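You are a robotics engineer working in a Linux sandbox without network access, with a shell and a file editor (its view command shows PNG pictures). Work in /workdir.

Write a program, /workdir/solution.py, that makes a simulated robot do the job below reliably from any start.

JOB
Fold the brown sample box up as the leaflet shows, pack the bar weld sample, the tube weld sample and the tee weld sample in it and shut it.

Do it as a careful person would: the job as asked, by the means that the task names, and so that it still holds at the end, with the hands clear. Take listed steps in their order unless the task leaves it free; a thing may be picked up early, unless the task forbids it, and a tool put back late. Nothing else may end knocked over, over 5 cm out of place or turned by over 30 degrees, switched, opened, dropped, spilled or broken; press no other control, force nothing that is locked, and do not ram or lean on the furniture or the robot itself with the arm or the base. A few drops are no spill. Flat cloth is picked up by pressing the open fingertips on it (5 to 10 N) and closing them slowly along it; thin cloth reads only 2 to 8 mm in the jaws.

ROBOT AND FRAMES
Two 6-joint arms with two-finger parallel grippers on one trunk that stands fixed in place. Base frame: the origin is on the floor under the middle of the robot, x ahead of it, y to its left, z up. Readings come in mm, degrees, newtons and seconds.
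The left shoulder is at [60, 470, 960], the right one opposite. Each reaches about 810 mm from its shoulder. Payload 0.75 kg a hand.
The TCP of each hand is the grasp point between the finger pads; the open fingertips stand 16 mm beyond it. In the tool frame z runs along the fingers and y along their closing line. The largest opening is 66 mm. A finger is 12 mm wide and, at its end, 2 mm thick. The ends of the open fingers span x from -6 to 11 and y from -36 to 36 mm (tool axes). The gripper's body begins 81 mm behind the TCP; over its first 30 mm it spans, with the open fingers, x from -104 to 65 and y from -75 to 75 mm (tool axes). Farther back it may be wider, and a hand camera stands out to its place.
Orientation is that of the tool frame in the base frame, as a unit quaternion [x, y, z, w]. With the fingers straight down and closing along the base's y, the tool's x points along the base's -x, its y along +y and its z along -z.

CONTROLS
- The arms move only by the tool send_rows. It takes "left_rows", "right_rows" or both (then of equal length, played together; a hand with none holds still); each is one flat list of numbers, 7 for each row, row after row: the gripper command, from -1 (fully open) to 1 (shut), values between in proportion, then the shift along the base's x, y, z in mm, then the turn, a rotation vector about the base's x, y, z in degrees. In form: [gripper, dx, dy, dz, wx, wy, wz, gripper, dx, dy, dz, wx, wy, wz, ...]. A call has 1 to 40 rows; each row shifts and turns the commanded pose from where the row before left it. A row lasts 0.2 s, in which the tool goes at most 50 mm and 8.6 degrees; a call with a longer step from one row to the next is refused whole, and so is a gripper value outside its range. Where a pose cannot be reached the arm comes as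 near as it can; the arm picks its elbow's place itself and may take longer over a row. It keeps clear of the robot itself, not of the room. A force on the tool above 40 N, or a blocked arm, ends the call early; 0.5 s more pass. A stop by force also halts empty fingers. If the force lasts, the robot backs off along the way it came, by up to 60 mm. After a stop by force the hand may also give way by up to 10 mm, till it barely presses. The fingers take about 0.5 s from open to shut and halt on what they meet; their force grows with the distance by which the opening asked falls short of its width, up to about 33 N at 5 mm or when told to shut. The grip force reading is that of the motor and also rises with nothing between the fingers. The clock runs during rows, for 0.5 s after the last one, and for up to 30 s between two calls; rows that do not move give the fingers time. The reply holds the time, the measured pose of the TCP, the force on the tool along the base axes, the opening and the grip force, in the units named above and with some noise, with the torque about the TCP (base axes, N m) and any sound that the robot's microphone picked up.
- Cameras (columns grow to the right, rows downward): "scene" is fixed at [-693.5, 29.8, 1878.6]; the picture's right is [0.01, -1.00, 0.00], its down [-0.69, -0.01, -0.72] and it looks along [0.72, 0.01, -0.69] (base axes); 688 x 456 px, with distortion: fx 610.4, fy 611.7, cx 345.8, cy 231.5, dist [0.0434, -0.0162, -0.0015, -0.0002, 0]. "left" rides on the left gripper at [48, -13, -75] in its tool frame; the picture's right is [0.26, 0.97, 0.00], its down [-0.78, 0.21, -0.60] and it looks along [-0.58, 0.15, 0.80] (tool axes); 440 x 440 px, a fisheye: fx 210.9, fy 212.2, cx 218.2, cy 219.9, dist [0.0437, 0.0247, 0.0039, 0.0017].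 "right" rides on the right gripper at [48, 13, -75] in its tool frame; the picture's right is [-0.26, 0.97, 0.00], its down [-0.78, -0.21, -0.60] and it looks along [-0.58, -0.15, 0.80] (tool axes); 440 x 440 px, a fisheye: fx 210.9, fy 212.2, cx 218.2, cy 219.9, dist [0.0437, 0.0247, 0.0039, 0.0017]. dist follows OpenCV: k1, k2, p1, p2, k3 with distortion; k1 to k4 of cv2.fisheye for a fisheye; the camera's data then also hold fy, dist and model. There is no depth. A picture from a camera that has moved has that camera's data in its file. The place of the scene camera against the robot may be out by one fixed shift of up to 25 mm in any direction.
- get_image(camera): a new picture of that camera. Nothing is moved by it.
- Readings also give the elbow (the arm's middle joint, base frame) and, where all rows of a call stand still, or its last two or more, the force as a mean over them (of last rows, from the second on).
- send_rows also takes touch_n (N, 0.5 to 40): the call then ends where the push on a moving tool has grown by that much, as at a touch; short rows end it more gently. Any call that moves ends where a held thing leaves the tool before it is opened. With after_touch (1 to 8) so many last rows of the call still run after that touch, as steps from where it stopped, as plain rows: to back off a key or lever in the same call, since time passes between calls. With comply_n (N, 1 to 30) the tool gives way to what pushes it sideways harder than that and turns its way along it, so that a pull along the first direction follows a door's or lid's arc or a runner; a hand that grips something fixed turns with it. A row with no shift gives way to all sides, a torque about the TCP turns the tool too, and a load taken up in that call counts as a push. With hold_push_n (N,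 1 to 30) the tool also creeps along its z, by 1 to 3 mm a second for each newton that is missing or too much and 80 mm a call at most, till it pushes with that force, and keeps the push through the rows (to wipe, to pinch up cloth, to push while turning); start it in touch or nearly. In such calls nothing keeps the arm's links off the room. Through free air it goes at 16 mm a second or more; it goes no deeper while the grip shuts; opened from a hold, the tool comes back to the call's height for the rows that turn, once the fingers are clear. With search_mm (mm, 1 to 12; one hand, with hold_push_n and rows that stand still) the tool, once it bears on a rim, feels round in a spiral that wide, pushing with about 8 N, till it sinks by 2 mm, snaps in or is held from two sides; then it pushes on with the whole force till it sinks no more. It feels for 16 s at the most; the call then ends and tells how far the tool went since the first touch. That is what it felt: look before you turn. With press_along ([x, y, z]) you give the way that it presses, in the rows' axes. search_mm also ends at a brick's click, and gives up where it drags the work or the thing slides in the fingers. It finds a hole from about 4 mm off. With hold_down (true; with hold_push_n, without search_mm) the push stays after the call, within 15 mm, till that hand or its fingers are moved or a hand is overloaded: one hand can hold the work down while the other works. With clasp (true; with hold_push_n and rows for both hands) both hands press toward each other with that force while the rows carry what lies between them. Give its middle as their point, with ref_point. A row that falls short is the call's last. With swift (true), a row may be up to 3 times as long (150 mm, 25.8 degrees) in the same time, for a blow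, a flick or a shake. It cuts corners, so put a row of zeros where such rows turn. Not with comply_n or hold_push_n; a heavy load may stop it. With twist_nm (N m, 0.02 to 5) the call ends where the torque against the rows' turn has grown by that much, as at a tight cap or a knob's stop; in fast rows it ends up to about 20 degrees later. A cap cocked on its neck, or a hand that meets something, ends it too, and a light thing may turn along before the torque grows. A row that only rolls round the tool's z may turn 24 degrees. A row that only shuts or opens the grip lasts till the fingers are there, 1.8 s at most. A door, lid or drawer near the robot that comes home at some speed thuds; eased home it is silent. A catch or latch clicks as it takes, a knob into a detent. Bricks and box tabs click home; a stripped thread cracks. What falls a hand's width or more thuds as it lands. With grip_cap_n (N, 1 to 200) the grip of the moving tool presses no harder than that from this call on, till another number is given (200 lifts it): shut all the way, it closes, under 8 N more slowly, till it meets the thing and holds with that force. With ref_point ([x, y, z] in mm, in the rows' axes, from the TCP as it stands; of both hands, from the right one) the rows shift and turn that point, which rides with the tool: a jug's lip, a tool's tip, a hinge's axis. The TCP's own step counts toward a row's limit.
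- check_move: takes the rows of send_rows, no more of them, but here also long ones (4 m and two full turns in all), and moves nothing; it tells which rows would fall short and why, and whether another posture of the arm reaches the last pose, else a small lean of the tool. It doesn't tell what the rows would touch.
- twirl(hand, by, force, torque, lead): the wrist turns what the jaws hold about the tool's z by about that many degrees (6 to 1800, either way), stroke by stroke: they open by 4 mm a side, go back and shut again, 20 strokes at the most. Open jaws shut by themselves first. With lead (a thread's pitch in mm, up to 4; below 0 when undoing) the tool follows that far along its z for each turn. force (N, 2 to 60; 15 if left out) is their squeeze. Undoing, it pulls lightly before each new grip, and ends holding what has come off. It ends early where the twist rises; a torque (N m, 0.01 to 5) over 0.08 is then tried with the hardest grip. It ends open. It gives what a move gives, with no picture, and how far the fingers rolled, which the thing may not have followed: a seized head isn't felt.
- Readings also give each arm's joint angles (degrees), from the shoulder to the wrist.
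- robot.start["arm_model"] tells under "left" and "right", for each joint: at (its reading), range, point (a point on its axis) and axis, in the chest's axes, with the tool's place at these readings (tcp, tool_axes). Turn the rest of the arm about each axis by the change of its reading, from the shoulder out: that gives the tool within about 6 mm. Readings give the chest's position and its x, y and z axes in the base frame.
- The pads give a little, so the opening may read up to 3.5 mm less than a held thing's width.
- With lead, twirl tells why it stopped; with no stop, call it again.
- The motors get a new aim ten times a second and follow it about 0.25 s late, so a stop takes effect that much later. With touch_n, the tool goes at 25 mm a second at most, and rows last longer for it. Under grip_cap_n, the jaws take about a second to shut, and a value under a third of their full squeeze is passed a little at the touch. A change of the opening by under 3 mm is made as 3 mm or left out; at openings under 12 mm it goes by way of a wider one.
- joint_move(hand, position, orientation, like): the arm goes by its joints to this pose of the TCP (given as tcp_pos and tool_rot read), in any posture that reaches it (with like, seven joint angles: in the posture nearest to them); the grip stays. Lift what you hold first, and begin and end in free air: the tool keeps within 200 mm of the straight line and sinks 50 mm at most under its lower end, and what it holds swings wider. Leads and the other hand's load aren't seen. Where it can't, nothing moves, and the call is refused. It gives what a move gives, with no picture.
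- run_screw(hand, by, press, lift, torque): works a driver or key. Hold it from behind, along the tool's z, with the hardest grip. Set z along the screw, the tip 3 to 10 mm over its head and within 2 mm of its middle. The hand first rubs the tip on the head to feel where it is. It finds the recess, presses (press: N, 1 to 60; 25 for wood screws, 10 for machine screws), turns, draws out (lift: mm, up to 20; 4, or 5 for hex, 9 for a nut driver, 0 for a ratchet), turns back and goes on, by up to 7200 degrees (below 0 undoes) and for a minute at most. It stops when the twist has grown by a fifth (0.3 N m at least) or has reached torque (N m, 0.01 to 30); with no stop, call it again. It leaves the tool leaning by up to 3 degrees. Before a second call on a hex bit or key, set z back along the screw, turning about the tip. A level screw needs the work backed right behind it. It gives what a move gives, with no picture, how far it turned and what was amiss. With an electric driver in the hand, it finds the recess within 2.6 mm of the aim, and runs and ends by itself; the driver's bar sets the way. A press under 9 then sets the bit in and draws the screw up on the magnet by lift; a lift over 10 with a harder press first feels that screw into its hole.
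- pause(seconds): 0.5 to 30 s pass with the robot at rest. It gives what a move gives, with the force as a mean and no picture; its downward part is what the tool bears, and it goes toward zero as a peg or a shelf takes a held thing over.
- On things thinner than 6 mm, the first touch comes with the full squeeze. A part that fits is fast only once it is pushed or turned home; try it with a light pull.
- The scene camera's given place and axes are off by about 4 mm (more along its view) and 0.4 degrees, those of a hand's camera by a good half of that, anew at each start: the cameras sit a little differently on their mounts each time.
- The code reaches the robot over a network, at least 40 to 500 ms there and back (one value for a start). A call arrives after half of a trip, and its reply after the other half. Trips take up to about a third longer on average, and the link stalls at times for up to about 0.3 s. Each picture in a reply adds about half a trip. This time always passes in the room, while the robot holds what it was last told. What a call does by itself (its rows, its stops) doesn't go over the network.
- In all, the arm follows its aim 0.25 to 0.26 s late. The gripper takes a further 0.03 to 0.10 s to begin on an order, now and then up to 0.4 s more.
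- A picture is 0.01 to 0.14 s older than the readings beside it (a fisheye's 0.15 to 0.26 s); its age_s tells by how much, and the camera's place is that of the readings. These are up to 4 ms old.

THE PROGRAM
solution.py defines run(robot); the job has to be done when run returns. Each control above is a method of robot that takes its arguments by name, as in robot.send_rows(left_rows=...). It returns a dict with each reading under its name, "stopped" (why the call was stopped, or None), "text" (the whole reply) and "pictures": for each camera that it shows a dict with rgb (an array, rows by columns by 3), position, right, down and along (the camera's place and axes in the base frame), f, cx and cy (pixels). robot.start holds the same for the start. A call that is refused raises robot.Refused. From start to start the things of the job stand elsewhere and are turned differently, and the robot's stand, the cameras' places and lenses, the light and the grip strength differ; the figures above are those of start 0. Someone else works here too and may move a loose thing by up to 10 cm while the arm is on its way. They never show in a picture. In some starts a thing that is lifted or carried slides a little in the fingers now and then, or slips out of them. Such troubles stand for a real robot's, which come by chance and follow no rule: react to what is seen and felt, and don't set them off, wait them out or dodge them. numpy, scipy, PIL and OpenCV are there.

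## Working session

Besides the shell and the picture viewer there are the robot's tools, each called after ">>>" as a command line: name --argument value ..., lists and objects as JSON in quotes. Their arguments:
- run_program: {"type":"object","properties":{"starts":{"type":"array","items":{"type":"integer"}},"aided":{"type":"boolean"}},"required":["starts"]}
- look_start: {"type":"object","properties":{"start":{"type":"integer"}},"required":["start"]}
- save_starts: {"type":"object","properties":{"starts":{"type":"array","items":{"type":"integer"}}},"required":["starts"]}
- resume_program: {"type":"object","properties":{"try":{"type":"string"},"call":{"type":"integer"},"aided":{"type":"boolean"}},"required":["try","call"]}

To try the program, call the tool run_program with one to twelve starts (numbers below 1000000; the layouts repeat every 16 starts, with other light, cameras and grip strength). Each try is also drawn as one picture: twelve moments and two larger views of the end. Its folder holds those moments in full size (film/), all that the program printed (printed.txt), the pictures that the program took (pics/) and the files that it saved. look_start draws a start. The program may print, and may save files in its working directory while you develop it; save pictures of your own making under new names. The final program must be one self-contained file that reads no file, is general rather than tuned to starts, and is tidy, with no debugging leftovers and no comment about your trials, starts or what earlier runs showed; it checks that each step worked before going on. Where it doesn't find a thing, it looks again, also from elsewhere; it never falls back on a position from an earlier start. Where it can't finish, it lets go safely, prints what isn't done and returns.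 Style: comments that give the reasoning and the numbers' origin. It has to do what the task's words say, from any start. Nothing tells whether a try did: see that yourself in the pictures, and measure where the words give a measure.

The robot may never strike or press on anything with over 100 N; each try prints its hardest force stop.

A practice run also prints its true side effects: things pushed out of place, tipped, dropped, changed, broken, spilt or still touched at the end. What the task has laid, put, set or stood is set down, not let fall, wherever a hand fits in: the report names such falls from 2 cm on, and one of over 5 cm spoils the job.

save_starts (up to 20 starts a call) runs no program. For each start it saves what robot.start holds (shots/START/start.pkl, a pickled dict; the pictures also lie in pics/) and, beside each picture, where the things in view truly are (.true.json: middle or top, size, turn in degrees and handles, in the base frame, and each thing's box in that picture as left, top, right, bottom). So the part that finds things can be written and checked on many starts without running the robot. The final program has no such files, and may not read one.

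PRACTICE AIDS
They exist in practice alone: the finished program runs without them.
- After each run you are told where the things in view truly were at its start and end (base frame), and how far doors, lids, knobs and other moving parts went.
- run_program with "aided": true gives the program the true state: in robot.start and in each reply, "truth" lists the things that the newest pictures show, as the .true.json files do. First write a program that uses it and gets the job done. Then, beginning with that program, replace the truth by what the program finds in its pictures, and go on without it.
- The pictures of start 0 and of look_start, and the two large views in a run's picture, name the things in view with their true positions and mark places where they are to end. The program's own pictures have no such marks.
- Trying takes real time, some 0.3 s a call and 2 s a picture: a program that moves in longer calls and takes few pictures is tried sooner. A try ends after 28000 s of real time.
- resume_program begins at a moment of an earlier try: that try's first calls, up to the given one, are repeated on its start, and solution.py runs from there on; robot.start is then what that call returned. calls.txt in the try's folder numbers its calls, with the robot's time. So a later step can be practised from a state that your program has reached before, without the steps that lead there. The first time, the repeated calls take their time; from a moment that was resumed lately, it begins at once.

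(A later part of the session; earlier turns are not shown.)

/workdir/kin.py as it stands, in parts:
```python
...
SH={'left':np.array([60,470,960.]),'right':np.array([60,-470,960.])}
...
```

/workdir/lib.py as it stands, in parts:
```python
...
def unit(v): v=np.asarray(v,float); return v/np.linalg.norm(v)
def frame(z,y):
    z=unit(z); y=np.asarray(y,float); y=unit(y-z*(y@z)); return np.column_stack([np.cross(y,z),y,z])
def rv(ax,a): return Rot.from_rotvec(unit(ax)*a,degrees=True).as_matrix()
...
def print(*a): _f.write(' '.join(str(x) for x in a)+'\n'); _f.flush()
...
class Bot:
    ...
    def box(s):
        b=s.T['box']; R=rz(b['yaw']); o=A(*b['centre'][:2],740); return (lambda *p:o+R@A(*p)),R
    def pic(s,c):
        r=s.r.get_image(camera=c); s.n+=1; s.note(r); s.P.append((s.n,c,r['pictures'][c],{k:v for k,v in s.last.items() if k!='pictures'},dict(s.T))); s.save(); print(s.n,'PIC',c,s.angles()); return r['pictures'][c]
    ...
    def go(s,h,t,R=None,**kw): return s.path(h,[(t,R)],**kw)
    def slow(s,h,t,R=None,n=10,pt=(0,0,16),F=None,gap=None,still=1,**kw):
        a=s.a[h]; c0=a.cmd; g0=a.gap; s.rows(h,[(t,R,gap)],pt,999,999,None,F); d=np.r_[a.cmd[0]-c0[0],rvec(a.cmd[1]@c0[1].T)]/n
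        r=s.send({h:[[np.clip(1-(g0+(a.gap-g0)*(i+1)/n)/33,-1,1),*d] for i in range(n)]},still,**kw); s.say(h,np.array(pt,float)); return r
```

View /workdir/start0/pics/000_scene.png

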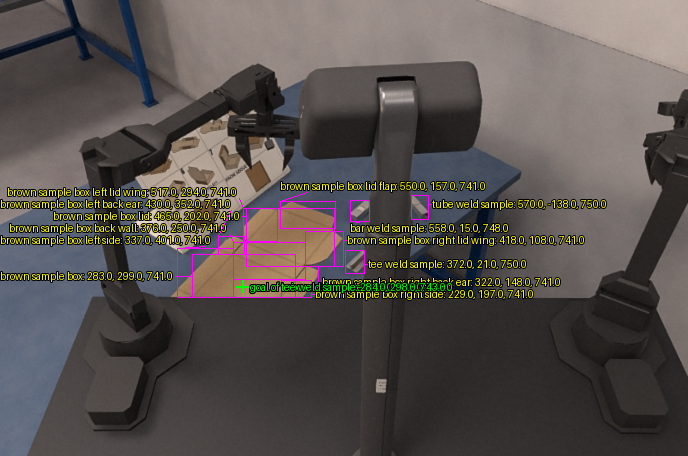

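View /workdir/v/l0.png

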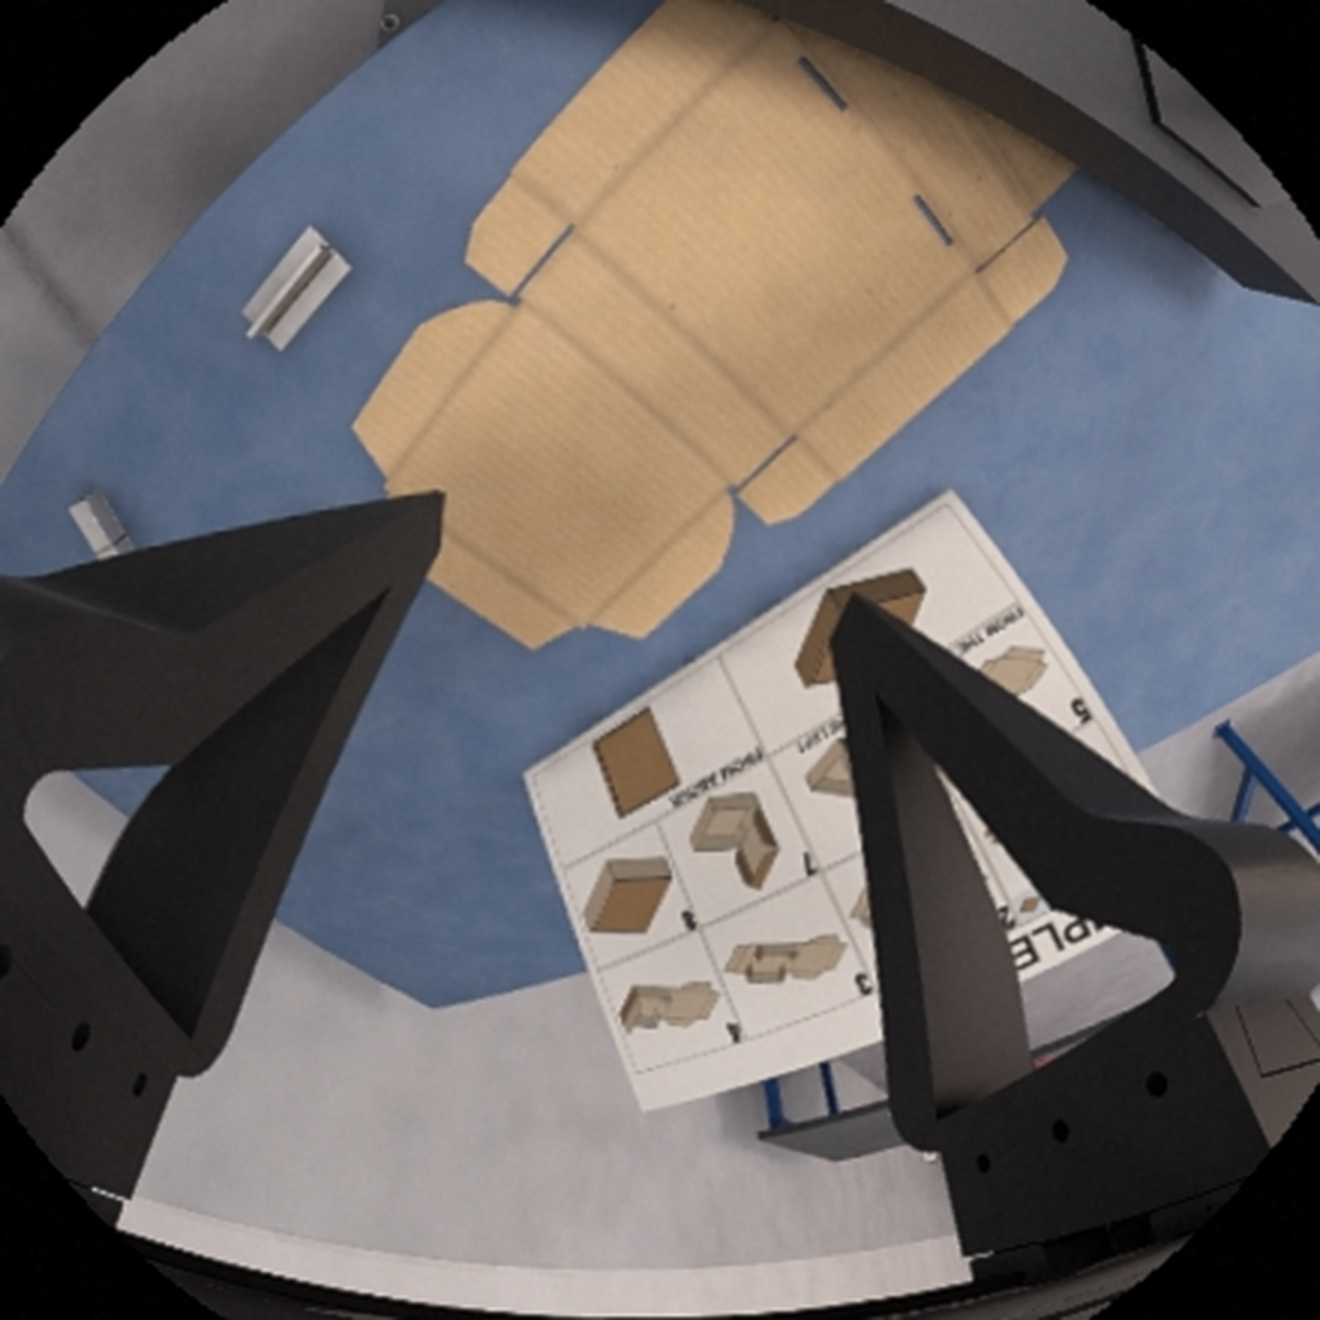

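View /workdir/runs/012_start1/film.png

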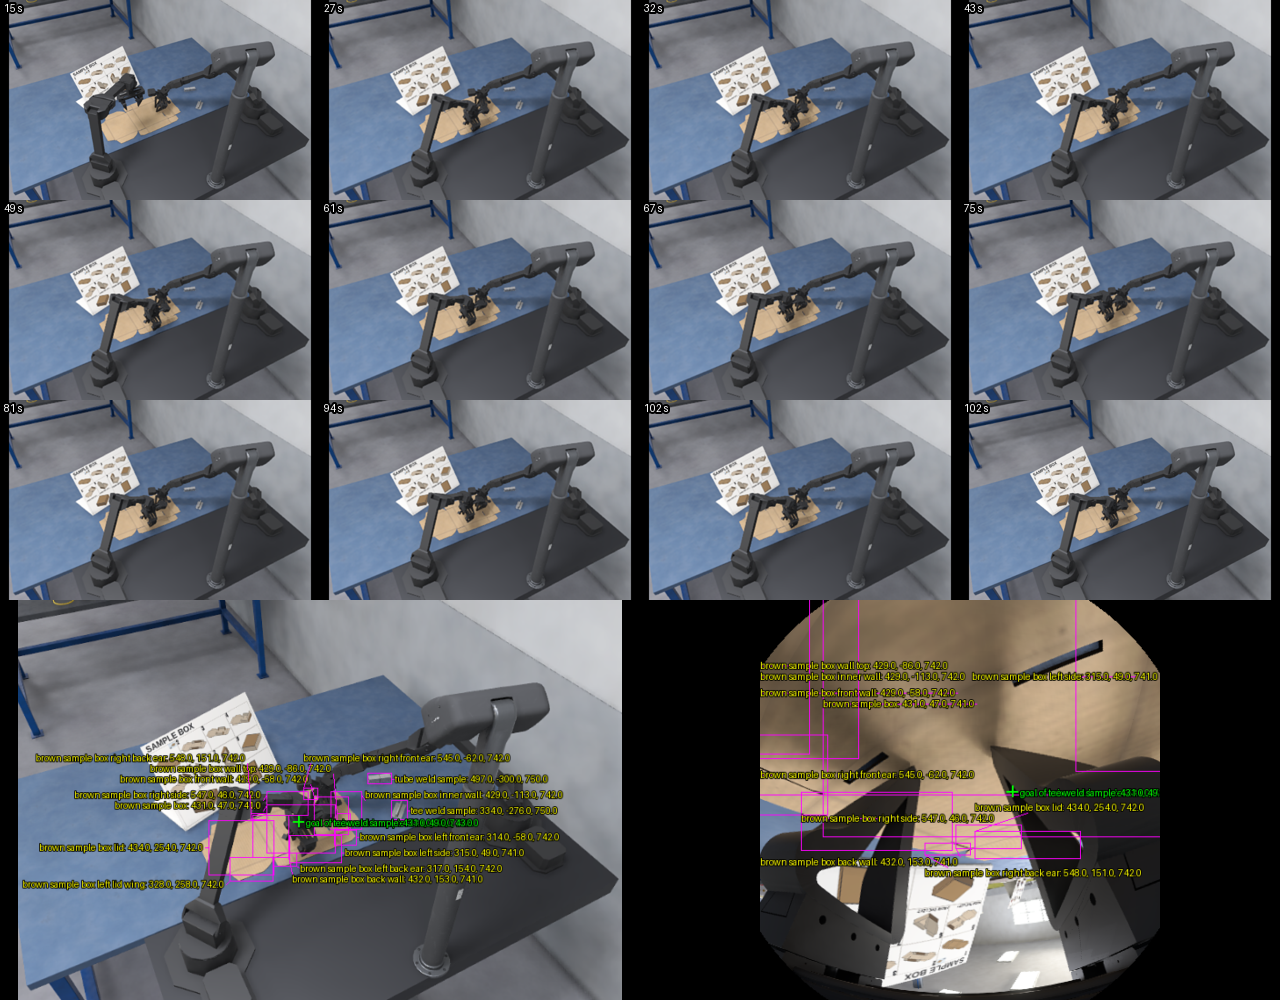

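```bash
cd /workdir; cat > exp.py <<'E'
from lib import *
def tool(h,P,n,lean,pitch=0):
    """closing axis along n (outward); lean>0: hand leans inward. returns R, sign of tool y along n"""
    rad_=unit(np.r_[(P-SH[h])[:2],0]); t=np.cross(Z,rad_); sg=1 if t@n>0 else -1
    R=frame(-Z,sg*n); R=rv(n,pitch)@R
    return rv(np.cross(n,Z),lean)@R,sg
def pinch(b,h,P,n,L,N=15,S=10,leans=(10,20,30,40),d=5):
    g=L+d+5; R,sg=tool(h,P,n,-2); A0=P-n*(d+2.5)+Z*3; pt=(2,-sg*g/2,16)
    b.go(h,A0+Z*40,R,pt=pt,gap=g,step=40,astep=8,grip_cap_n=200)
    b.go(h,A0+Z*4,R,pt=pt,step=12,fix=1)
    b.slow(h,A0,R,pt=pt,F=-Z*N,n=4)
    g=L+d; pt=(2,-sg*g/2,16); A0=P-n*d+Z*3
    b.a[h].gap=0
    b.slow(h,A0,R,pt=pt,F=-Z*N,n=7,grip_cap_n=S)
    for l in leans:
        R,_=tool(h,P,n,l); b.go(h,A0,R,pt=pt,F=-Z*N,astep=4,still=0)
    b.a[h].gap=66
    b.slow(h,A0,R,pt=pt,F=-Z*N,n=4)
    b.go(h,A0+Z*70,R,pt=pt)
def run(robot):
    b=Bot(robot); B,R=b.box()
    b.pic('left'); b.pic('scene')
    print('--- right side')
    pinch(b,'left',B(91.5,50,0),R@X,48.5)
    b.pic('left')
    print('--- wing'); B,R=b.box()
    pinch(b,'left',B(87,220,0),R@X,40,N=20,S=15)
    b.pic('left')
    print('--- flap'); B,R=b.box()
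    pinch(b,'left',B(0,282,0),R@Y,40.5,N=15,S=7)
    b.pic('left'); b.pic('scene')
E
```

```text
(no output)
```

>>> run_program --starts '[1]' --aided true

```text
start 1: the program ran to its end; ended at 80 s after 41 calls; force stops 0; side effects: none; picture: runs/013_start1/film.png
truly, at the start (base frame, mm): brown sample box middle [388.0, 59.0, 741.0], turned 1.0 degrees; bar weld sample middle [589.0, -182.0, 748.0], turned -49.0 degrees; brown sample box inside top [388.0, 60.0, 743.0], turned 1.0 degrees; tube weld sample middle [497.0, -300.0, 750.0], turned -108.0 degrees; tee weld sample middle [334.0, -276.0, 750.0], turned -48.0 degrees; brown sample box left side middle [272.0, 57.0, 741.0], turned to 0.0 degrees (shut 90.0, open 0.0); brown sample box left front ear middle [274.0, -51.0, 741.0], turned to -0.0 degrees (shut 90.0, open 0.0); brown sample box front wall middle [390.0, -47.0, 741.0], turned to -0.0 degrees (shut 90.0, open 0.0); brown sample box wall top middle [390.0, -75.0, 741.0], turned to -0.0 degrees (shut 90.0, open 0.0); brown sample box inner wall middle [390.0, -101.0, 741.0], turned to 0.0 degrees (shut 90.0, open 0.0); brown sample box left back ear middle [271.0, 162.0, 741.0], turned to 0.0 degrees (shut 90.0, open 0.0); brown sample box back wall middle [386.0, 164.0, 741.0], turned to -0.0 degrees (shut 90.0, open 0.0); brown sample box right side middle [504.0, 60.0, 741.0], turned to 0.0 degrees (shut 90.0, open 0.0); brown sample box right front ear middle [505.0, -47.0, 741.0], turned to -0.0 degrees (shut 90.0, open 0.0); brown sample box left lid wing middle [279.0, 266.0, 741.0], turned to 0.0 degrees (shut 90.0, open 0.0); brown sample box right back ear middle [502.0, 166.0, 741.0], turned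 to 0.0 degrees (shut 90.0, open 0.0)
truly, at the end (base frame, mm): brown sample box middle [388.0, 57.0, 742.0], turned 4.0 degrees; bar weld sample middle [589.0, -182.0, 748.0], turned -49.0 degrees; brown sample box inside top [388.0, 59.0, 743.0], turned 4.0 degrees; tube weld sample middle [497.0, -300.0, 750.0], turned -108.0 degrees; tee weld sample middle [334.0, -276.0, 750.0], turned -48.0 degrees; brown sample box lid flap middle [369.0, 359.0, 743.0], turned to 3.4 degrees (shut 90.0, open 0.0); brown sample box lid middle [375.0, 263.0, 741.0], turned to 0.1 degrees (shut 90.0, open 0.0); brown sample box left lid wing middle [270.0, 259.0, 742.0], turned to 0.2 degrees (shut 90.0, open 0.0); brown sample box right lid wing middle [480.0, 273.0, 742.0], turned to 0.4 degrees (shut 90.0, open 0.0); brown sample box back wall middle [382.0, 163.0, 742.0], turned to -0.1 degrees (shut 90.0, open 0.0); brown sample box left back ear middle [266.0, 155.0, 742.0], turned to 0.0 degrees (shut 90.0, open 0.0); brown sample box right back ear middle [497.0, 170.0, 743.0], turned to 0.3 degrees (shut 90.0, open 0.0); brown sample box left side middle [273.0, 50.0, 742.0], turned to 0.1 degrees (shut 90.0, open 0.0); brown sample box right side middle [504.0, 65.0, 743.0], turned to 2.9 degrees (shut 90.0, open 0.0); brown sample box inner wall middle [399.0, -103.0, 742.0], turned to 0.0 degrees (shut 90.0, open 0.0); brown sample box wall top middle [397.0, -76.0, 742.0], turned to -0.0 degrees (shut 90.0, open 0.0)
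truly, parts that move: brown sample box left side turns from 90 (shut) to 0 (open) degrees: 0 at the start, 0 to 0.1 on the way, 0.1 at the end; brown sample box left front ear turns from 90 (shut) to 0 (open) degrees: -0 at the start, -0 to -0 on the way, -0 at the end; brown sample box front wall turns from 90 (shut) to 0 (open) degrees: -0 at the start, -0 to 0.4 on the way, 0.3 at the end; brown sample box wall top turns from 90 (shut) to 0 (open) degrees: -0 at the start, -0 to -0 on the way, -0 at the end; brown sample box inner wall turns from 90 (shut) to 0 (open) degrees: 0 at the start, 0 to 0 on the way, 0 at the end; brown sample box left back ear turns from 90 (shut) to 0 (open) degrees: 0 at the start, 0 to 0.1 on the way, 0 at the end; brown sample box back wall turns from 90 (shut) to 0 (open) degrees: -0 at the start, -0.1 to 0.2 on the way, -0.1 at the end; brown sample box right side turns from 90 (shut) to 0 (open) degrees: 0 at the start, 0 to 14.6 on the way, 2.9 at the end
```

```bash
cd /workdir; ./o
```

```text
3 PIC left box [388, 59, 741] 1 t0 
4 PIC scene box [388, 59, 741] 1 t0 
--- right side
5 l aim [471.1 110.5 783. ] err [ 1.2  2.5 -3.2] [ 0.4  0.2 -0.1] F [-10.4, 7.9, 1.6] gap 58.0 | box [388, 59, 741] 1 t0 
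7 l aim [471.1 110.5 747. ] err [ 1.4  1.9 -1.3] [0.1 0.  0. ] F [-14.9, 12.5, 3.0] gap 58.0 | box [388, 59, 741] 1 t0 
8 l aim [471.1 110.5 743. ] err [1.5 1.6 0.9] [0.2 0.3 0.1] F [-7.3, 7.2, 22.2] gap 58.8 | box [388, 59, 741] 1 t0 
9 l aim [473.6 110.5 743. ] err [1.  1.2 0.9] [ 0.2  0.3 -0. ] F [3.0, -2.1, 21.5] gap 56.3 | box [389, 58, 741] 1 t0 
10 l aim [473.6 110.5 743. ] err [0.3 1.3 1.4] [0.  0.2 0.1] F [2.1, 1.3, 11.1] gap 55.7 | box [389, 58, 741] 1 t0 rs=15
11 l aim [473.6 110.5 743. ] err [-4.4  1.  -1. ] [0.6 0.9 0.3] F [0.8, -1.7, 12.0] gap 40.0 | box [391, 58, 741] 1 t0 rs=3
12 l aim [473.6 110.5 743. ] err [-8.2  0.2 -7.1] [0.7 1.4 0.4] F [2.8, -4.7, 4.7] gap 14.3 | box [398, 57, 741] 1 t0 rs=3
13 l aim [473.6 110.5 743. ] err [ -7.2   3.4 -14.9] [0.5 1.9 0.8] F [7.0, -8.0, 0.7] gap 0.0 | box [400, 58, 741] 1 t0 rs=3
14 l aim [473.6 110.5 743. ] err [9.1 3.2 5.6] [-0.5 -0.3  0.9] F [2.9, 0.2, 9.42] gap 64.1 | box [391, 57, 741] 1 t0 rs=3
15 l aim [473.6 110.5 813. ] err [-1.  -2.  -0.8] [-0.3  0.3  0.2] F [2.2, -0.8, -5.9] gap 65.5 | box [385, 58, 741] 1 t0 rs=3
16 PIC left box [385, 58, 741] 1 t0 rs=3
--- wing
17 l aim [460.6 279.4 783. ] err [-0.1  0.4 -2.2] [-0.1  0.   0.3] F [-9.4, 4.8, 2.5] gap 49.6 | box [385, 58, 741] 1 t0 rs=3
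19 l aim [460.6 279.4 747. ] err [ 0.7  0.6 -1.2] [ 0.   0.1 -0.1] F [6.3, -3.2, -3.7] gap 49.6 | box [385, 58, 741] 1 t0 rs=3
20 l aim [460.6 279.4 743. ] err [0.4 1.  0.3] [ 0.1 -0.2 -0.1] F [-3.0, 2.7, 28.3] gap 50.1 | box [385, 58, 742] 1 t0 rs=3
21 l aim [463.1 279.4 743. ] err [-0.8  1.   0.5] [ 0.1  0.1 -0.2] F [-8.5, 4.2, 27.0] gap 47.0 | box [385, 58, 742] 1 t0 rs=3
22 l aim [463.1 279.4 743. ] err [-5.7  0.5 -0.9] [ 0.2  0.8 -0.1] F [0.1, 0.2, 16.2] gap 24.4 | box [387, 58, 742] 1 t0 rs=3
23 l aim [463.1 279.4 743. ] err [-9.2  0.1 -6.6] [ 0.8  1.5 -0.1] F [2.6, -3.0, 8.4] gap 0.0 | box [392, 59, 742] 0 t0 rs=3
24 l aim [463.1 279.4 743. ] err [-7.3  0.2 -9.7] [0.5 1.3 0. ] F [6.7, -3.3, 3.0] gap 0.0 | box [392, 59, 742] 0 t0 rs=3
25 l aim [463.1 279.4 743. ] err [ -8.    0.6 -12.4] [-0.3  2.5  0.1] F [5.6, -0.2, 9.2] gap 0.0 | box [391, 60, 742] 1 t0 rs=3
26 l aim [463.1 279.4 743. ] err [9.8 0.6 7.2] [-0.2 -1.1  0.2] F [4.27, 3.38, 20.92] gap 62.2 | box [386, 58, 742] 1 t0 rs=3
27 l aim [463.1 279.4 813. ] err [-0.5 -2.8  0.6] [-0.   0.1 -0.1] F [0.4, 0.8, -7.5] gap 65.8 | box [381, 58, 742] 3 t0 rs=3
28 PIC left box [381, 58, 742] 3 t0 rs=3
--- flap
29 l aim [366.6 332.1 783. ] err [ 2.6 -1.1  1.2] [-0.1 -0.3 -0.1] F [7.9, -2.0, -4.8] gap 51.0 | box [381, 58, 742] 3 t0 rs=3
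31 l aim [366.6 332.1 747. ] err [ 0.1 -0.6 -0.7] [-0.1  0.1 -0.4] F [4.3, -1.3, -1.2] gap 51.0 | box [381, 58, 742] 3 t0 rs=3
32 l aim [366.6 332.1 743. ] err [-3.6  0.9  0.2] [ 0.1  0.6 -0.4] F [-2.3, 1.7, 20.5] gap 50.7 | box [381, 58, 742] 3 t0 rs=3
33 l aim [366.5 334.6 743. ] err [-3.5 -0.9  0.2] [ 0.   0.3 -0.5] F [-0.8, -1.2, 18.2] gap 46.5 | box [381, 58, 742] 3 t0 rs=3
34 l aim [366.5 334.6 743. ] err [-3.4 -1.3  0.2] [-0.1  0.5 -0.3] F [-6.5, 3.3, 21.6] gap 45.9 | box [381, 58, 742] 3 t0 rs=3 lf=14
35 l aim [366.5 334.6 743. ] err [-2.6 -6.8 -2.2] [-0.4  0.3 -0.8] F [-1.2, -3.6, 10.2] gap 26.3 | box [381, 62, 741] 3 t0 rs=3 lf=3
36 l aim [366.5 334.6 743. ] err [-6.  -2.7 -8.4] [-0.4  1.  -0.6] F [-3.5, 3.4, 3.3] gap 4.5 | box [381, 72, 742] 3 t0 rs=3 lf=3
37 l aim [366.5 334.6 743. ] err [ -6.3  -0.9 -10.9] [-1.2  1.1 -0.1] F [-5.0, 5.7, 3.5] gap 0.0 | box [381, 72, 742] 3 t0 rs=3 lf=3
38 l aim [366.5 334.6 743. ] err [-0.5 11.3  6.6] [0.9 0.6 0.9] F [-4.21, 6.74, 29.72] gap 61.9 | box [388, 62, 742] 4 t0 rs=3 lf=3
39 l aim [366.5 334.6 813. ] err [-2.2 -0.  -1.6] [-0.3  0.6 -0.2] F [0.2, 1.2, -6.7] gap 66.1 | box [388, 57, 742] 4 t0 rs=3 lf=3
40 PIC left box [388, 57, 742] 4 t0 rs=3 lf=3
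41 PIC scene box [388, 57, 742] 4 t0 rs=3 lf=3
```

```bash
cd /workdir; cat > exp.py <<'E'
from lib import *
def tool(h,P,n,lean,pitch=0):
    """closing axis along n (outward); lean>0: hand leans inward. returns R, sign of tool y along n"""
    rad_=unit(np.r_[(P-SH[h])[:2],0]); t=np.cross(Z,rad_); sg=1 if t@n>0 else -1
    R=frame(-Z,sg*n); R=rv(n,pitch)@R
    return rv(np.cross(n,Z),lean)@R,sg
def pinch(b,h,P,n,L,N=15,S=10,leans=(10,20,30,40),d=4,l0=-3.3):
    g=L+d+9; R,sg=tool(h,P,n,l0); A0=P-n*(d+3)+Z*3; pt=(2,-sg*g/2,16)
    b.go(h,A0+Z*40,R,pt=pt,gap=g,step=40,astep=8,grip_cap_n=200)
    b.go(h,A0+Z*4,R,pt=pt,step=12,fix=1)
    b.slow(h,A0,R,pt=pt,F=-Z*N,n=3)
    g=L+d+3; pt=(2,-sg*g/2,16); A0=P-n*d+Z*3
    b.a[h].gap=0
    b.slow(h,A0,R,pt=pt,F=-Z*N,n=5,grip_cap_n=S)
    for l in leans:
        R,_=tool(h,P,n,l); r=b.go(h,A0,R,pt=pt,F=-Z*N,astep=5,still=0)
        if r[h+'_finger_gap']<L-12: break
    b.a[h].gap=66
    b.slow(h,A0+Z*2,R,pt=pt,n=4)
    b.go(h,A0+Z*70,R,pt=pt)
def run(robot):
    b=Bot(robot); B,R=b.box()
    b.pic('left'); b.pic('scene')
    for name,P,n,L,N,S in (('side',(91.5,50,0),X,48.5,20,20),('wing',(87,220,0),X,40,15,10),('flap',(0,282,0),Y,40.5,15,10)):
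      for leans in ((8,16),(12,24,32),(20,35,50)):
        print('---',name); B,R=b.box()
        pinch(b,'left',B(*P),R@n,L,N,S,leans)
        b.pic('left')
E
cat > o <<'E'
#!/bin/bash
d=$(ls -d /workdir/runs/* | tail -1); cat $d/out.txt | sed -e 's/\[ */[/g; s/  */ /g'
E
```

```text
(no output)
```

>>> run_program --starts '[1]' --aided true

```text
start 1: the program ran to its end; ended at 169 s after 93 calls; force stops 0; side effects: none; picture: runs/014_start1/film.png
truly, at the start (base frame, mm): brown sample box middle [388.0, 59.0, 741.0], turned 1.0 degrees; bar weld sample middle [589.0, -182.0, 748.0], turned -49.0 degrees; brown sample box inside top [388.0, 60.0, 743.0], turned 1.0 degrees; tube weld sample middle [497.0, -300.0, 750.0], turned -108.0 degrees; tee weld sample middle [334.0, -276.0, 750.0], turned -48.0 degrees; brown sample box left side middle [272.0, 57.0, 741.0], turned to 0.0 degrees (shut 90.0, open 0.0); brown sample box left front ear middle [274.0, -51.0, 741.0], turned to -0.0 degrees (shut 90.0, open 0.0); brown sample box front wall middle [390.0, -47.0, 741.0], turned to -0.0 degrees (shut 90.0, open 0.0); brown sample box wall top middle [390.0, -75.0, 741.0], turned to -0.0 degrees (shut 90.0, open 0.0); brown sample box inner wall middle [390.0, -101.0, 741.0], turned to 0.0 degrees (shut 90.0, open 0.0); brown sample box left back ear middle [271.0, 162.0, 741.0], turned to 0.0 degrees (shut 90.0, open 0.0); brown sample box back wall middle [386.0, 164.0, 741.0], turned to -0.0 degrees (shut 90.0, open 0.0); brown sample box right side middle [504.0, 60.0, 741.0], turned to 0.0 degrees (shut 90.0, open 0.0); brown sample box right front ear middle [505.0, -47.0, 741.0], turned to -0.0 degrees (shut 90.0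, open 0.0); brown sample box left lid wing middle [279.0, 266.0, 741.0], turned to 0.0 degrees (shut 90.0, open 0.0); brown sample box right back ear middle [502.0, 166.0, 741.0], turned to 0.0 degrees (shut 90.0, open 0.0)
truly, at the end (base frame, mm): brown sample box middle [303.0, 166.0, 742.0], turned 1.0 degrees; bar weld sample middle [589.0, -182.0, 748.0], turned -49.0 degrees; brown sample box inside top [303.0, 168.0, 743.0], turned 1.0 degrees; tube weld sample middle [497.0, -300.0, 750.0], turned -108.0 degrees; tee weld sample middle [334.0, -276.0, 750.0], turned -48.0 degrees; brown sample box lid flap middle [296.0, 468.0, 742.0], turned to 1.3 degrees (shut 90.0, open 0.0); brown sample box right lid wing middle [403.0, 378.0, 745.0], turned to 9.4 degrees (shut 90.0, open 0.0); brown sample box lid middle [298.0, 372.0, 741.0], turned to 0.0 degrees (shut 90.0, open 0.0); brown sample box right back ear middle [414.0, 274.0, 750.0], turned to 0.5 degrees (shut 90.0, open 0.0); brown sample box back wall middle [300.0, 272.0, 742.0], turned to -0.0 degrees (shut 90.0, open 0.0); brown sample box right side middle [417.0, 169.0, 750.0], turned to 20.6 degrees (shut 90.0, open 0.0); brown sample box inner wall middle [306.0, 6.0, 742.0], turned to -0.1 degrees (shut 90.0, open 0.0); brown sample box right front ear middle [419.0, 61.0, 750.0], turned to 0.8 degrees (shut 90.0, open 0.0); brown sample box front wall middle [305.0, 60.0, 742.0], turned to 0.1 degrees (shut 90.0, open 0.0); brown sample box wall top middle [306.0, 33.0, 742.0], turned to -0.1 degrees (shut 90.0, open 0.0); leaflet middle [735.0, 221.0, 873.0], turned -70.0 degrees
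truly, parts that move: brown sample box left side turns from 90 (shut) to 0 (open) degrees: 0 at the start, -0.4 to 0.1 on the way, -0.4 at the end; brown sample box left front ear turns from 90 (shut) to 0 (open) degrees: -0 at the start, -0 to -0 on the way, -0 at the end; brown sample box front wall turns from 90 (shut) to 0 (open) degrees: -0 at the start, -0 to 0.7 on the way, 0.1 at the end; brown sample box wall top turns from 90 (shut) to 0 (open) degrees: -0 at the start, -0.1 to -0 on the way, -0.1 at the end; brown sample box inner wall turns from 90 (shut) to 0 (open) degrees: 0 at the start, -0.1 to 0 on the way, -0.1 at the end; brown sample box left back ear turns from 90 (shut) to 0 (open) degrees: 0 at the start, -0.4 to 0.3 on the way, -0.4 at the end; brown sample box back wall turns from 90 (shut) to 0 (open) degrees: -0 at the start, -3.1 to 2.8 on the way, -0 at the end; brown sample box right side turns from 90 (shut) to 0 (open) degrees: 0 at the start, 0 to 68.4 on the way, 20.6 at the end
```

```bash
cd /workdir; ./o | grep -v "783\.\|747\." | sed -e 's/aim \[[^]]*\] //'
```

```text
3 PIC left box [388, 59, 741] 1 t0 
4 PIC scene box [388, 59, 741] 1 t0 
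--- side
8 l err [3.4 1.2 1.2] [0.2 -0.5 -0.1] F [-17.2, 13.5, 27.5] gap 60.8 | box [388, 59, 741] 1 t0 
9 l err [4.2 0.9 1. ] [-0. -0.4 -0.1] F [3.0, -0.5, 24.2] gap 52.4 | box [392, 58, 741] 1 t0 
10 l err [4. 1.4 0.6] [-0.4 -0.5 0.3] F [10.5, -6.9, 13.7] gap 44.5 | box [389, 58, 741] 1 t0 rs=11
11 l err [3.4 1.7 0.3] [-0.1 0.4 0.5] F [11.3, -7.4, 12.5] gap 44.5 | box [388, 58, 741] 1 t0 rs=18
12 l err [-0.7 -2.7 1.2] [0.2 -0.2 -0.3] F [9.7, -8.6, -3.7] gap 65.5 | box [379, 58, 741] 1 t0 rs=2
13 l err [-2.5 -2.5 -1.4] [0.1 0.2 0.1] F [-0.6, -0.2, -6.1] gap 65.5 | box [379, 58, 741] 1 t0 rs=2
14 PIC left box [379, 58, 741] 1 t0 rs=2
--- side
18 l err [-0.5 -0.9 0.9] [0.1 -0.5 -0.4] F [-12.6, 7.8, 27.6] gap 60.2 | box [379, 58, 741] 1 t0 rs=2
19 l err [0.8 -0.9 1.1] [-0.1 -0.5 -0.2] F [-4.8, 3.4, 25.9] gap 54.0 | box [381, 58, 741] 1 t0 rs=2
20 l err [1.3 -0.3 0.5] [-0.2 -0. 0.4] F [10.8, -8.5, 12.5] gap 44.8 | box [378, 58, 741] 1 t0 rs=17
21 l err [0.2 0.6 -0.2] [-0.2 0.4 0.8] F [9.0, -8.1, 11.9] gap 44.8 | box [377, 58, 741] 2 t0 rs=28
22 l err [0.5 1.1 0.3] [-0.5 0.1 0.9] F [6.3, -4.0, 11.6] gap 42.3 | box [377, 58, 741] 2 t0 rs=37
23 l err [1.8 2. 2.9] [-0.1 -0.1 0.5] F [2.8, -1.7, -3.5] gap 65.8 | box [371, 59, 741] 2 t0 fw=1 rs=13
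24 l err [-1.4 -0.6 -1. ] [-0.3 0.2 0.3] F [0.9, -0.6, -6.0] gap 66.1 | box [370, 59, 742] 2 t0 fw=1 rs=13
25 PIC left box [370, 59, 742] 2 t0 fw=1 rs=13
--- side
29 l err [2.5 1.4 0.8] [0.1 -0.7 -0. ] F [1.6, 0.0, 26.2] gap 61.9 | box [370, 59, 741] 2 t0 fw=1 rs=13
30 l err [1.2 0.6 0.9] [-0. -0.6 -0.2] F [-7.3, 6.9, 25.4] gap 52.4 | box [373, 58, 741] 2 t0 fw=1 rs=13
31 l err [1.6 1.1 0. ] [-0.5 0.2 0.3] F [9.9, -7.3, 11.3] gap 42.3 | box [370, 59, 741] 2 t0 fw=1 rs=37
32 l err [0.2 1.6 0.7] [-0.9 0.4 0.6] F [7.7, -5.5, 12.1] gap 39.2 | box [369, 59, 741] 3 t0 fw=1 rs=53
33 l err [0.3 1. 0.3] [-1.2 1.1 0.5] F [-0.4, 2.8, 26.7] gap 37.0 | box [369, 59, 741] 3 t0 fw=1 rs=68
34 l err [2.2 0.6 3.5] [-0.2 -0.1 -0.5] F [6.5, -6.2, -4.3] gap 65.8 | box [363, 59, 742] 2 t0 fw=1 rs=31
35 l err [-2.7 -3.3 -1.4] [-0.7 0.3 -0.8] F [6.0, -8.1, -7.4] gap 66.1 | box [358, 55, 806] 1 t1 bw=-3 rs=31 lid=-2
36 PIC left box [358, 55, 806] 1 t1 bw=-3 rs=31 lid=-2
--- wing
40 l err [1.7 -1.3 0.6] [-0.3 -0.7 -0.6] F [-3.2, 0.6, 20.1] gap 52.9 | box [336, 221, 757] 2 t10 bw=3 rs=10 rfe=1 rlw=1 lid=1
41 l err [-2.9 -1.4 0.5] [-0.2 0.5 -0.6] F [-3.8, -0.4, 21.4] gap 38.4 | box [339, 221, 756] 2 t9 bw=3 rs=9 rfe=1 rbe=1 rlw=1 lid=1
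42 l err [-3.8 -1.5 1.5] [-0.1 0.3 -0.5] F [3.6, -2.7, 12.8] gap 38.1 | box [338, 220, 741] 2 t0 rs=12 rfe=1 rbe=1 rlw=1
43 l err [-3.9 -1.5 2.1] [-0. 0.4 -0.2] F [4.2, -3.2, 13.3] gap 38.1 | box [338, 220, 741] 2 t0 rs=20 rfe=1 rbe=1 rlw=1
44 l err [-1.5 -1.4 3.3] [0.1 -0.2 -0.3] F [2.1, -2.0, -1.1] gap 66.1 | box [326, 222, 741] 1 t0 rs=13 rfe=1 rbe=1 rlw=1
45 l err [-2.1 -0.6 -1.6] [0.3 0.2 -0.4] F [0.0, -0.1, -6.1] gap 66.1 | box [326, 222, 741] 1 t0 rs=20 rfe=1 rbe=1 rlw=1
46 PIC left box [326, 222, 741] 1 t0 rs=20 rfe=1 rbe=1 rlw=1
--- wing
50 l err [-0.9 1. 0.8] [0. 0.2 -0.3] F [-7.5, -0.3, 21.2] gap 51.8 | box [326, 222, 741] 1 t0 rs=20 rfe=1 rbe=1 rlw=1
51 l err [1.3 1. 0.2] [0. -0.1 -0.2] F [-0.5, -0.7, 19.7] gap 44.2 | box [329, 222, 742] 1 t0 rs=20 rfe=1 rbe=1 rlw=2
52 l err [0.3 0.9 0.3] [0.3 0.1 -0.1] F [7.4, 1.3, 7.7] gap 43.4 | box [329, 222, 742] 1 t0 rs=20 rfe=1 rbe=1 rlw=19
53 l err [-4. 0.9 -2.3] [0.6 1.8 -0. ] F [1.8, -0.7, -0.3] gap 26.0 | box [329, 223, 742] 2 t0 rs=20 rfe=1 rbe=1 rlw=8
54 l err [2.2 -0.2 3.1] [0.6 0.7 -0.3] F [4.4, -0.1, 0.0] gap 65.8 | box [323, 220, 742] 3 t0 rs=20 rfe=1 rbe=1 rlw=8
55 l err [-3.5 -1.4 -2.2] [0.2 2.3 -0.2] F [-1.1, -0.7, -7.9] gap 66.1 | box [323, 220, 742] 3 t0 rs=20 rfe=1 rbe=1 rlw=8
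56 PIC left box [323, 220, 742] 3 t0 rs=20 rfe=1 rbe=1 rlw=8
--- wing
60 l err [-0.6 1.2 0.5] [0. 0. 0.] F [-2.1, -0.8, 23.5] gap 52.1 | box [323, 220, 742] 3 t0 rs=20 rfe=1 rbe=1 rlw=8
61 l err [0.9 1.4 0.3] [0.1 -0.1 0. ] F [-2.1, 0.5, 18.2] gap 46.2 | box [325, 220, 742] 3 t0 rs=20 rfe=1 rbe=1 rlw=8
62 l err [-3.1 0.2 -0.2] [-0.6 1.1 0.6] F [7.7, 1.2, 4.2] gap 40.0 | box [322, 218, 742] 4 t0 rs=20 rfe=1 rbe=1 rlw=26
63 l err [-13.8 -5.8 -5.1] [-1.9 13.8 -1.1] F [1.8, 0.5, 0.9] gap 0.0 | box [321, 218, 742] 4 t0 rs=20 rfe=1 rbe=1 rlw=11
64 l err [-0.4 -5.6 6.2] [-1.5 10.9 -1.2] F [5.3, 0.2, -3.1] gap 66.1 | box [307, 217, 742] 4 t0 rs=20 rfe=1 rbe=1 rlw=9
65 l err [1.7 -5.2 6.3] [-1.5 10. -1.2] F [1.2, 2.1, -5.4] gap 66.1 | box [307, 217, 742] 4 t0 rs=20 rfe=1 rbe=1 rlw=9
66 PIC left box [307, 217, 742] 4 t0 rs=20 rfe=1 rbe=1 rlw=9
--- flap
70 l err [12. -6.7 7.8] [-4.1 -4.4 -1.3] F [-0.7, 2.1, 19.7] gap 53.8 | box [307, 217, 742] 4 t0 rs=20 rfe=1 rbe=1 rlw=9
71 l err [8.7 -8.2 4. ] [-4.3 -3.8 -1.6] F [1.1, 1.0, 1.8] gap 0.0 | box [307, 188, 742] 4 t0 rs=20 rfe=1 rbe=1 rlw=9
72 l err [15.6 -21.5 6.7] [-8.6 -6.7 -2.7] F [6.0, 1.6, -6.4] gap 0.0 | box [307, 187, 742] 4 t0 rs=20 rfe=1 rbe=1 rlw=9
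73 l err [17.2 -21.2 9.5] [-8.2 -7.1 -3. ] F [-1.2, 1.0, -5.1] gap 66.1 | box [307, 187, 742] 4 t0 rs=20 rfe=1 rbe=1 rlw=9
74 l err [24.8 -5.1 8.1] [-3.8 -8.6 -1.3] F [-0.3, 1.9, -6.5] gap 66.1 | box [307, 187, 742] 4 t0 rs=20 rfe=1 rbe=1 rlw=9
75 PIC left box [307, 187, 742] 4 t0 rs=20 rfe=1 rbe=1 rlw=9
--- flap
79 l err [11.3 -4.2 2.7] [-1.5 -4.3 -0.7] F [-1.4, -0.7, 13.2] gap 54.0 | box [307, 187, 742] 4 t0 rs=20 rfe=1 rbe=1 rlw=9
80 l err [10.8 -3.9 1.6] [-1.4 -4. -0.7] F [4.4, 1.1, 0.6] gap 20.4 | box [300, 172, 741] 3 t0 rs=20 rfe=1 rbe=1 rlw=9
81 l err [30.5 -22.6 5.7] [-7.1 -11.4 -3.1] F [6.0, -0.2, -6.8] gap 0.0 | box [300, 166, 741] 2 t0 rs=21 rfe=1 rbe=1 rlw=9
82 l err [34.1 -24.1 11.3] [-7.1 -12.4 -3.4] F [-1.7, 0.4, -5.9] gap 65.5 | box [300, 166, 741] 2 t0 rs=21 rfe=1 rbe=1 rlw=9
83 l err [50.4 3.8 16.5] [0.3 -17.3 -0.5] F [-0.5, 0.5, -6.5] gap 65.5 | box [300, 166, 741] 2 t0 rs=21 rfe=1 rbe=1 rlw=9
84 PIC left box [300, 166, 741] 2 t0 rs=21 rfe=1 rbe=1 rlw=9
--- flap
88 l err [5.9 5.5 0.2] [1.6 -1.9 -0.2] F [-2.6, 1.4, 15.2] gap 53.2 | box [300, 166, 742] 2 t0 rs=21 rfe=1 rbe=1 rlw=9
89 l err [6.1 2. 0.1] [1.2 -1.7 -0.4] F [-0.3, -0.7, 11.7] gap 41.4 | box [300, 168, 742] 2 t0 rs=21 rfe=1 rlw=9
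90 l err [56.2 -24.9 13.3] [-6.5 -18.8 -5.3] F [-2.3, 2.2, 3.7] gap 21.8 | box [303, 166, 742] 1 t0 rs=21 rfe=1 rlw=9 lf=1
91 l err [59.6 -24.3 17.7] [-5.6 -19.7 -5.4] F [-0.9, 1.5, -6.7] gap 65.8 | box [303, 166, 742] 1 t0 rs=21 rfe=1 rlw=9 lf=1
92 l err [78.1 -0.7 33.3] [1.2 -26.3 -2.4] F [0.6, 1.1, -7.1] gap 65.8 | box [303, 166, 742] 1 t0 rs=21 rfe=1 rlw=9 lf=1
93 PIC left box [303, 166, 742] 1 t0 rs=21 rfe=1 rlw=9 lf=1
```

```bash
cd /workdir
cat > exp.py <<'E'
from lib import *
def tool(h,P,n,lean,pitch=0):
    """closing axis along n (outward); lean>0: hand leans inward. returns R, sign of tool y along n"""
    rad_=unit(np.r_[(P-SH[h])[:2],0]); t=np.cross(Z,rad_); sg=1 if t@n>0 else -1
    R=frame(-Z,sg*n); R=rv(n,pitch)@R
    return rv(np.cross(n,Z),lean)@R,sg
def pinch(b,h,P,n,L,N=15,S=10,leans=(10,20,30,40),d=4,l0=-3.3,hold=0,back=15):
    g=L+d+9; R,sg=tool(h,P,n,l0); A0=P-n*(d+3)+Z*3; pt=(2,-sg*g/2,16)
    b.go(h,A0+Z*55,R,pt=pt,gap=g,step=40,astep=8,grip_cap_n=200)
    b.go(h,A0+Z*4,R,pt=pt,step=12,fix=1)
    b.slow(h,A0,R,pt=pt,F=-Z*N,n=3)
    g=L+d; pt=(2,-sg*g/2,16); A0=P-n*d+Z*3
    b.a[h].gap=0
    r=b.slow(h,A0,R,pt=pt,F=-Z*N,n=5,grip_cap_n=S)
    for l in leans:
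        g=r[h+'_finger_gap']; pt=(2,-sg*g/2,16)
        R,_=tool(h,P,n,l); r=b.go(h,A0,R,pt=pt,F=-Z*N,astep=5,still=0)
    if hold: b.go(h,A0,R,pt=pt,F=-Z*N,still=hold*5)
    R,_=tool(h,P,n,back); g=r[h+'_finger_gap']; pt=(2,-sg*g/2,16); r=b.go(h,A0,R,pt=pt,F=-Z*N/2,astep=5,still=0)
    b.a[h].gap=66;  pt=(2,-sg*33,16)
    b.slow(h,A0+Z*4-n*10,R,pt=pt,n=3)
    b.go(h,A0+Z*60-n*15,R,pt=pt)
def run(robot):
    b=Bot(robot,resume=('014',24)); B,R=b.box()
    for leans,hold,back in (((20,35,48),0,20),((20,35,48),0,20),((20,35,48),0,15),((20,35,48),0,10),((20,35,48),7,10)):
        print('---'); B,R=b.box()
        pinch(b,'left',B(91.5,20,0),R@X,48.5,15,10,leans,hold=hold,back=back)
        b.pic('left')
    b.go('left',B(80,20,100),None,still=35);b.go('left',B(80,20,100),None,still=35)
E
```

```text
(no output)
```

>>> resume_program --try "014_start1" --call 24 --aided true

```text
start 1: the program ran to its end; ended at 153 s after 63 calls; force stops 0; side effects: none; picture: runs/015_start1/film.png
truly, at the start (base frame, mm): brown sample box middle [388.0, 59.0, 741.0], turned 1.0 degrees; bar weld sample middle [589.0, -182.0, 748.0], turned -49.0 degrees; brown sample box inside top [388.0, 60.0, 743.0], turned 1.0 degrees; tube weld sample middle [497.0, -300.0, 750.0], turned -108.0 degrees; tee weld sample middle [334.0, -276.0, 750.0], turned -48.0 degrees; brown sample box left side middle [272.0, 57.0, 741.0], turned to 0.0 degrees (shut 90.0, open 0.0); brown sample box left front ear middle [274.0, -51.0, 741.0], turned to -0.0 degrees (shut 90.0, open 0.0); brown sample box front wall middle [390.0, -47.0, 741.0], turned to -0.0 degrees (shut 90.0, open 0.0); brown sample box wall top middle [390.0, -75.0, 741.0], turned to -0.0 degrees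 (shut 90.0, open 0.0); brown sample box inner wall middle [390.0, -101.0, 741.0], turned to 0.0 degrees (shut 90.0, open 0.0); brown sample box left back ear middle [271.0, 162.0, 741.0], turned to 0.0 degrees (shut 90.0, open 0.0); brown sample box back wall middle [386.0, 164.0, 741.0], turned to -0.0 degrees (shut 90.0, open 0.0); brown sample box right side middle [504.0, 60.0, 741.0], turned to 0.0 degrees (shut 90.0, open 0.0); brown sample box right front ear middle [505.0, -47.0, 741.0], turned to -0.0 degrees (shut 90.0, open 0.0); brown sample box left lid wing middle [279.0, 266.0, 741.0], turned to 0.0 degrees (shut 90.0, open 0.0); brown sample box right back ear middle [502.0, 166.0, 741.0], turned to 0.0 degrees (shut 90.0, open 0.0)
truly, at the end (base frame, mm): brown sample box middle [302.0, 66.0, 741.0], turned 2.0 degrees; bar weld sample middle [589.0, -182.0, 748.0], turned -49.0 degrees; brown sample box inside top [302.0, 68.0, 743.0], turned 2.0 degrees; tube weld sample middle [497.0, -300.0, 750.0], turned -108.0 degrees; tee weld sample middle [334.0, -276.0, 750.0], turned -48.0 degrees; brown sample box right side middle [399.0, 69.0, 765.0], turned to 78.3 degrees (shut 90.0, open 0.0); brown sample box right back ear middle [396.0, 174.0, 765.0], turned to -0.1 degrees (shut 90.0, open 0.0); brown sample box right front ear middle [402.0, -38.0, 765.0], turned to -0.0 degrees (shut 90.0, open 0.0); brown sample box back wall middle [299.0, 172.0, 742.0], turned to 0.0 degrees (shut 90.0, open 0.0); brown sample box front wall middle [305.0, -40.0, 742.0], turned to 0.2 degrees (shut 90.0, open 0.0); brown sample box wall top middle [306.0, -67.0, 742.0], turned to -0.1 degrees (shut 90.0, open 0.0); brown sample box right lid wing middle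 [402.0, 279.0, 742.0], turned to 0.1 degrees (shut 90.0, open 0.0); brown sample box inner wall middle [307.0, -94.0, 742.0], turned to -0.1 degrees (shut 90.0, open 0.0); brown sample box left side middle [187.0, 63.0, 742.0], turned to 0.1 degrees (shut 90.0, open 0.0); brown sample box lid middle [296.0, 272.0, 742.0], turned to -0.0 degrees (shut 90.0, open 0.0); brown sample box left front ear middle [190.0, -45.0, 742.0], turned to 0.2 degrees (shut 90.0, open 0.0)
truly, parts that move: brown sample box left side turns from 90 (shut) to 0 (open) degrees: 0 at the start, 0 to 0.1 on the way, 0.1 at the end; brown sample box left front ear turns from 90 (shut) to 0 (open) degrees: -0 at the start, -0 to 0.2 on the way, 0.2 at the end; brown sample box front wall turns from 90 (shut) to 0 (open) degrees: -0 at the start, -0 to 0.6 on the way, 0.2 at the end; brown sample box wall top turns from 90 (shut) to 0 (open) degrees: -0 at the start, -0.1 to -0 on the way, -0.1 at the end; brown sample box inner wall turns from 90 (shut) to 0 (open) degrees: 0 at the start, -0.1 to 0 on the way, -0.1 at the end; brown sample box left back ear turns from 90 (shut) to 0 (open) degrees: 0 at the start, 0 to 0.2 on the way, 0.2 at the end; brown sample box back wall turns from 90 (shut) to 0 (open) degrees: -0 at the start, -0 to 0.2 on the way, 0 at the end; brown sample box right side turns from 90 (shut) to 0 (open) degrees: 0 at the start, 0 to 132.6 on the way, 78.3 at the end
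```

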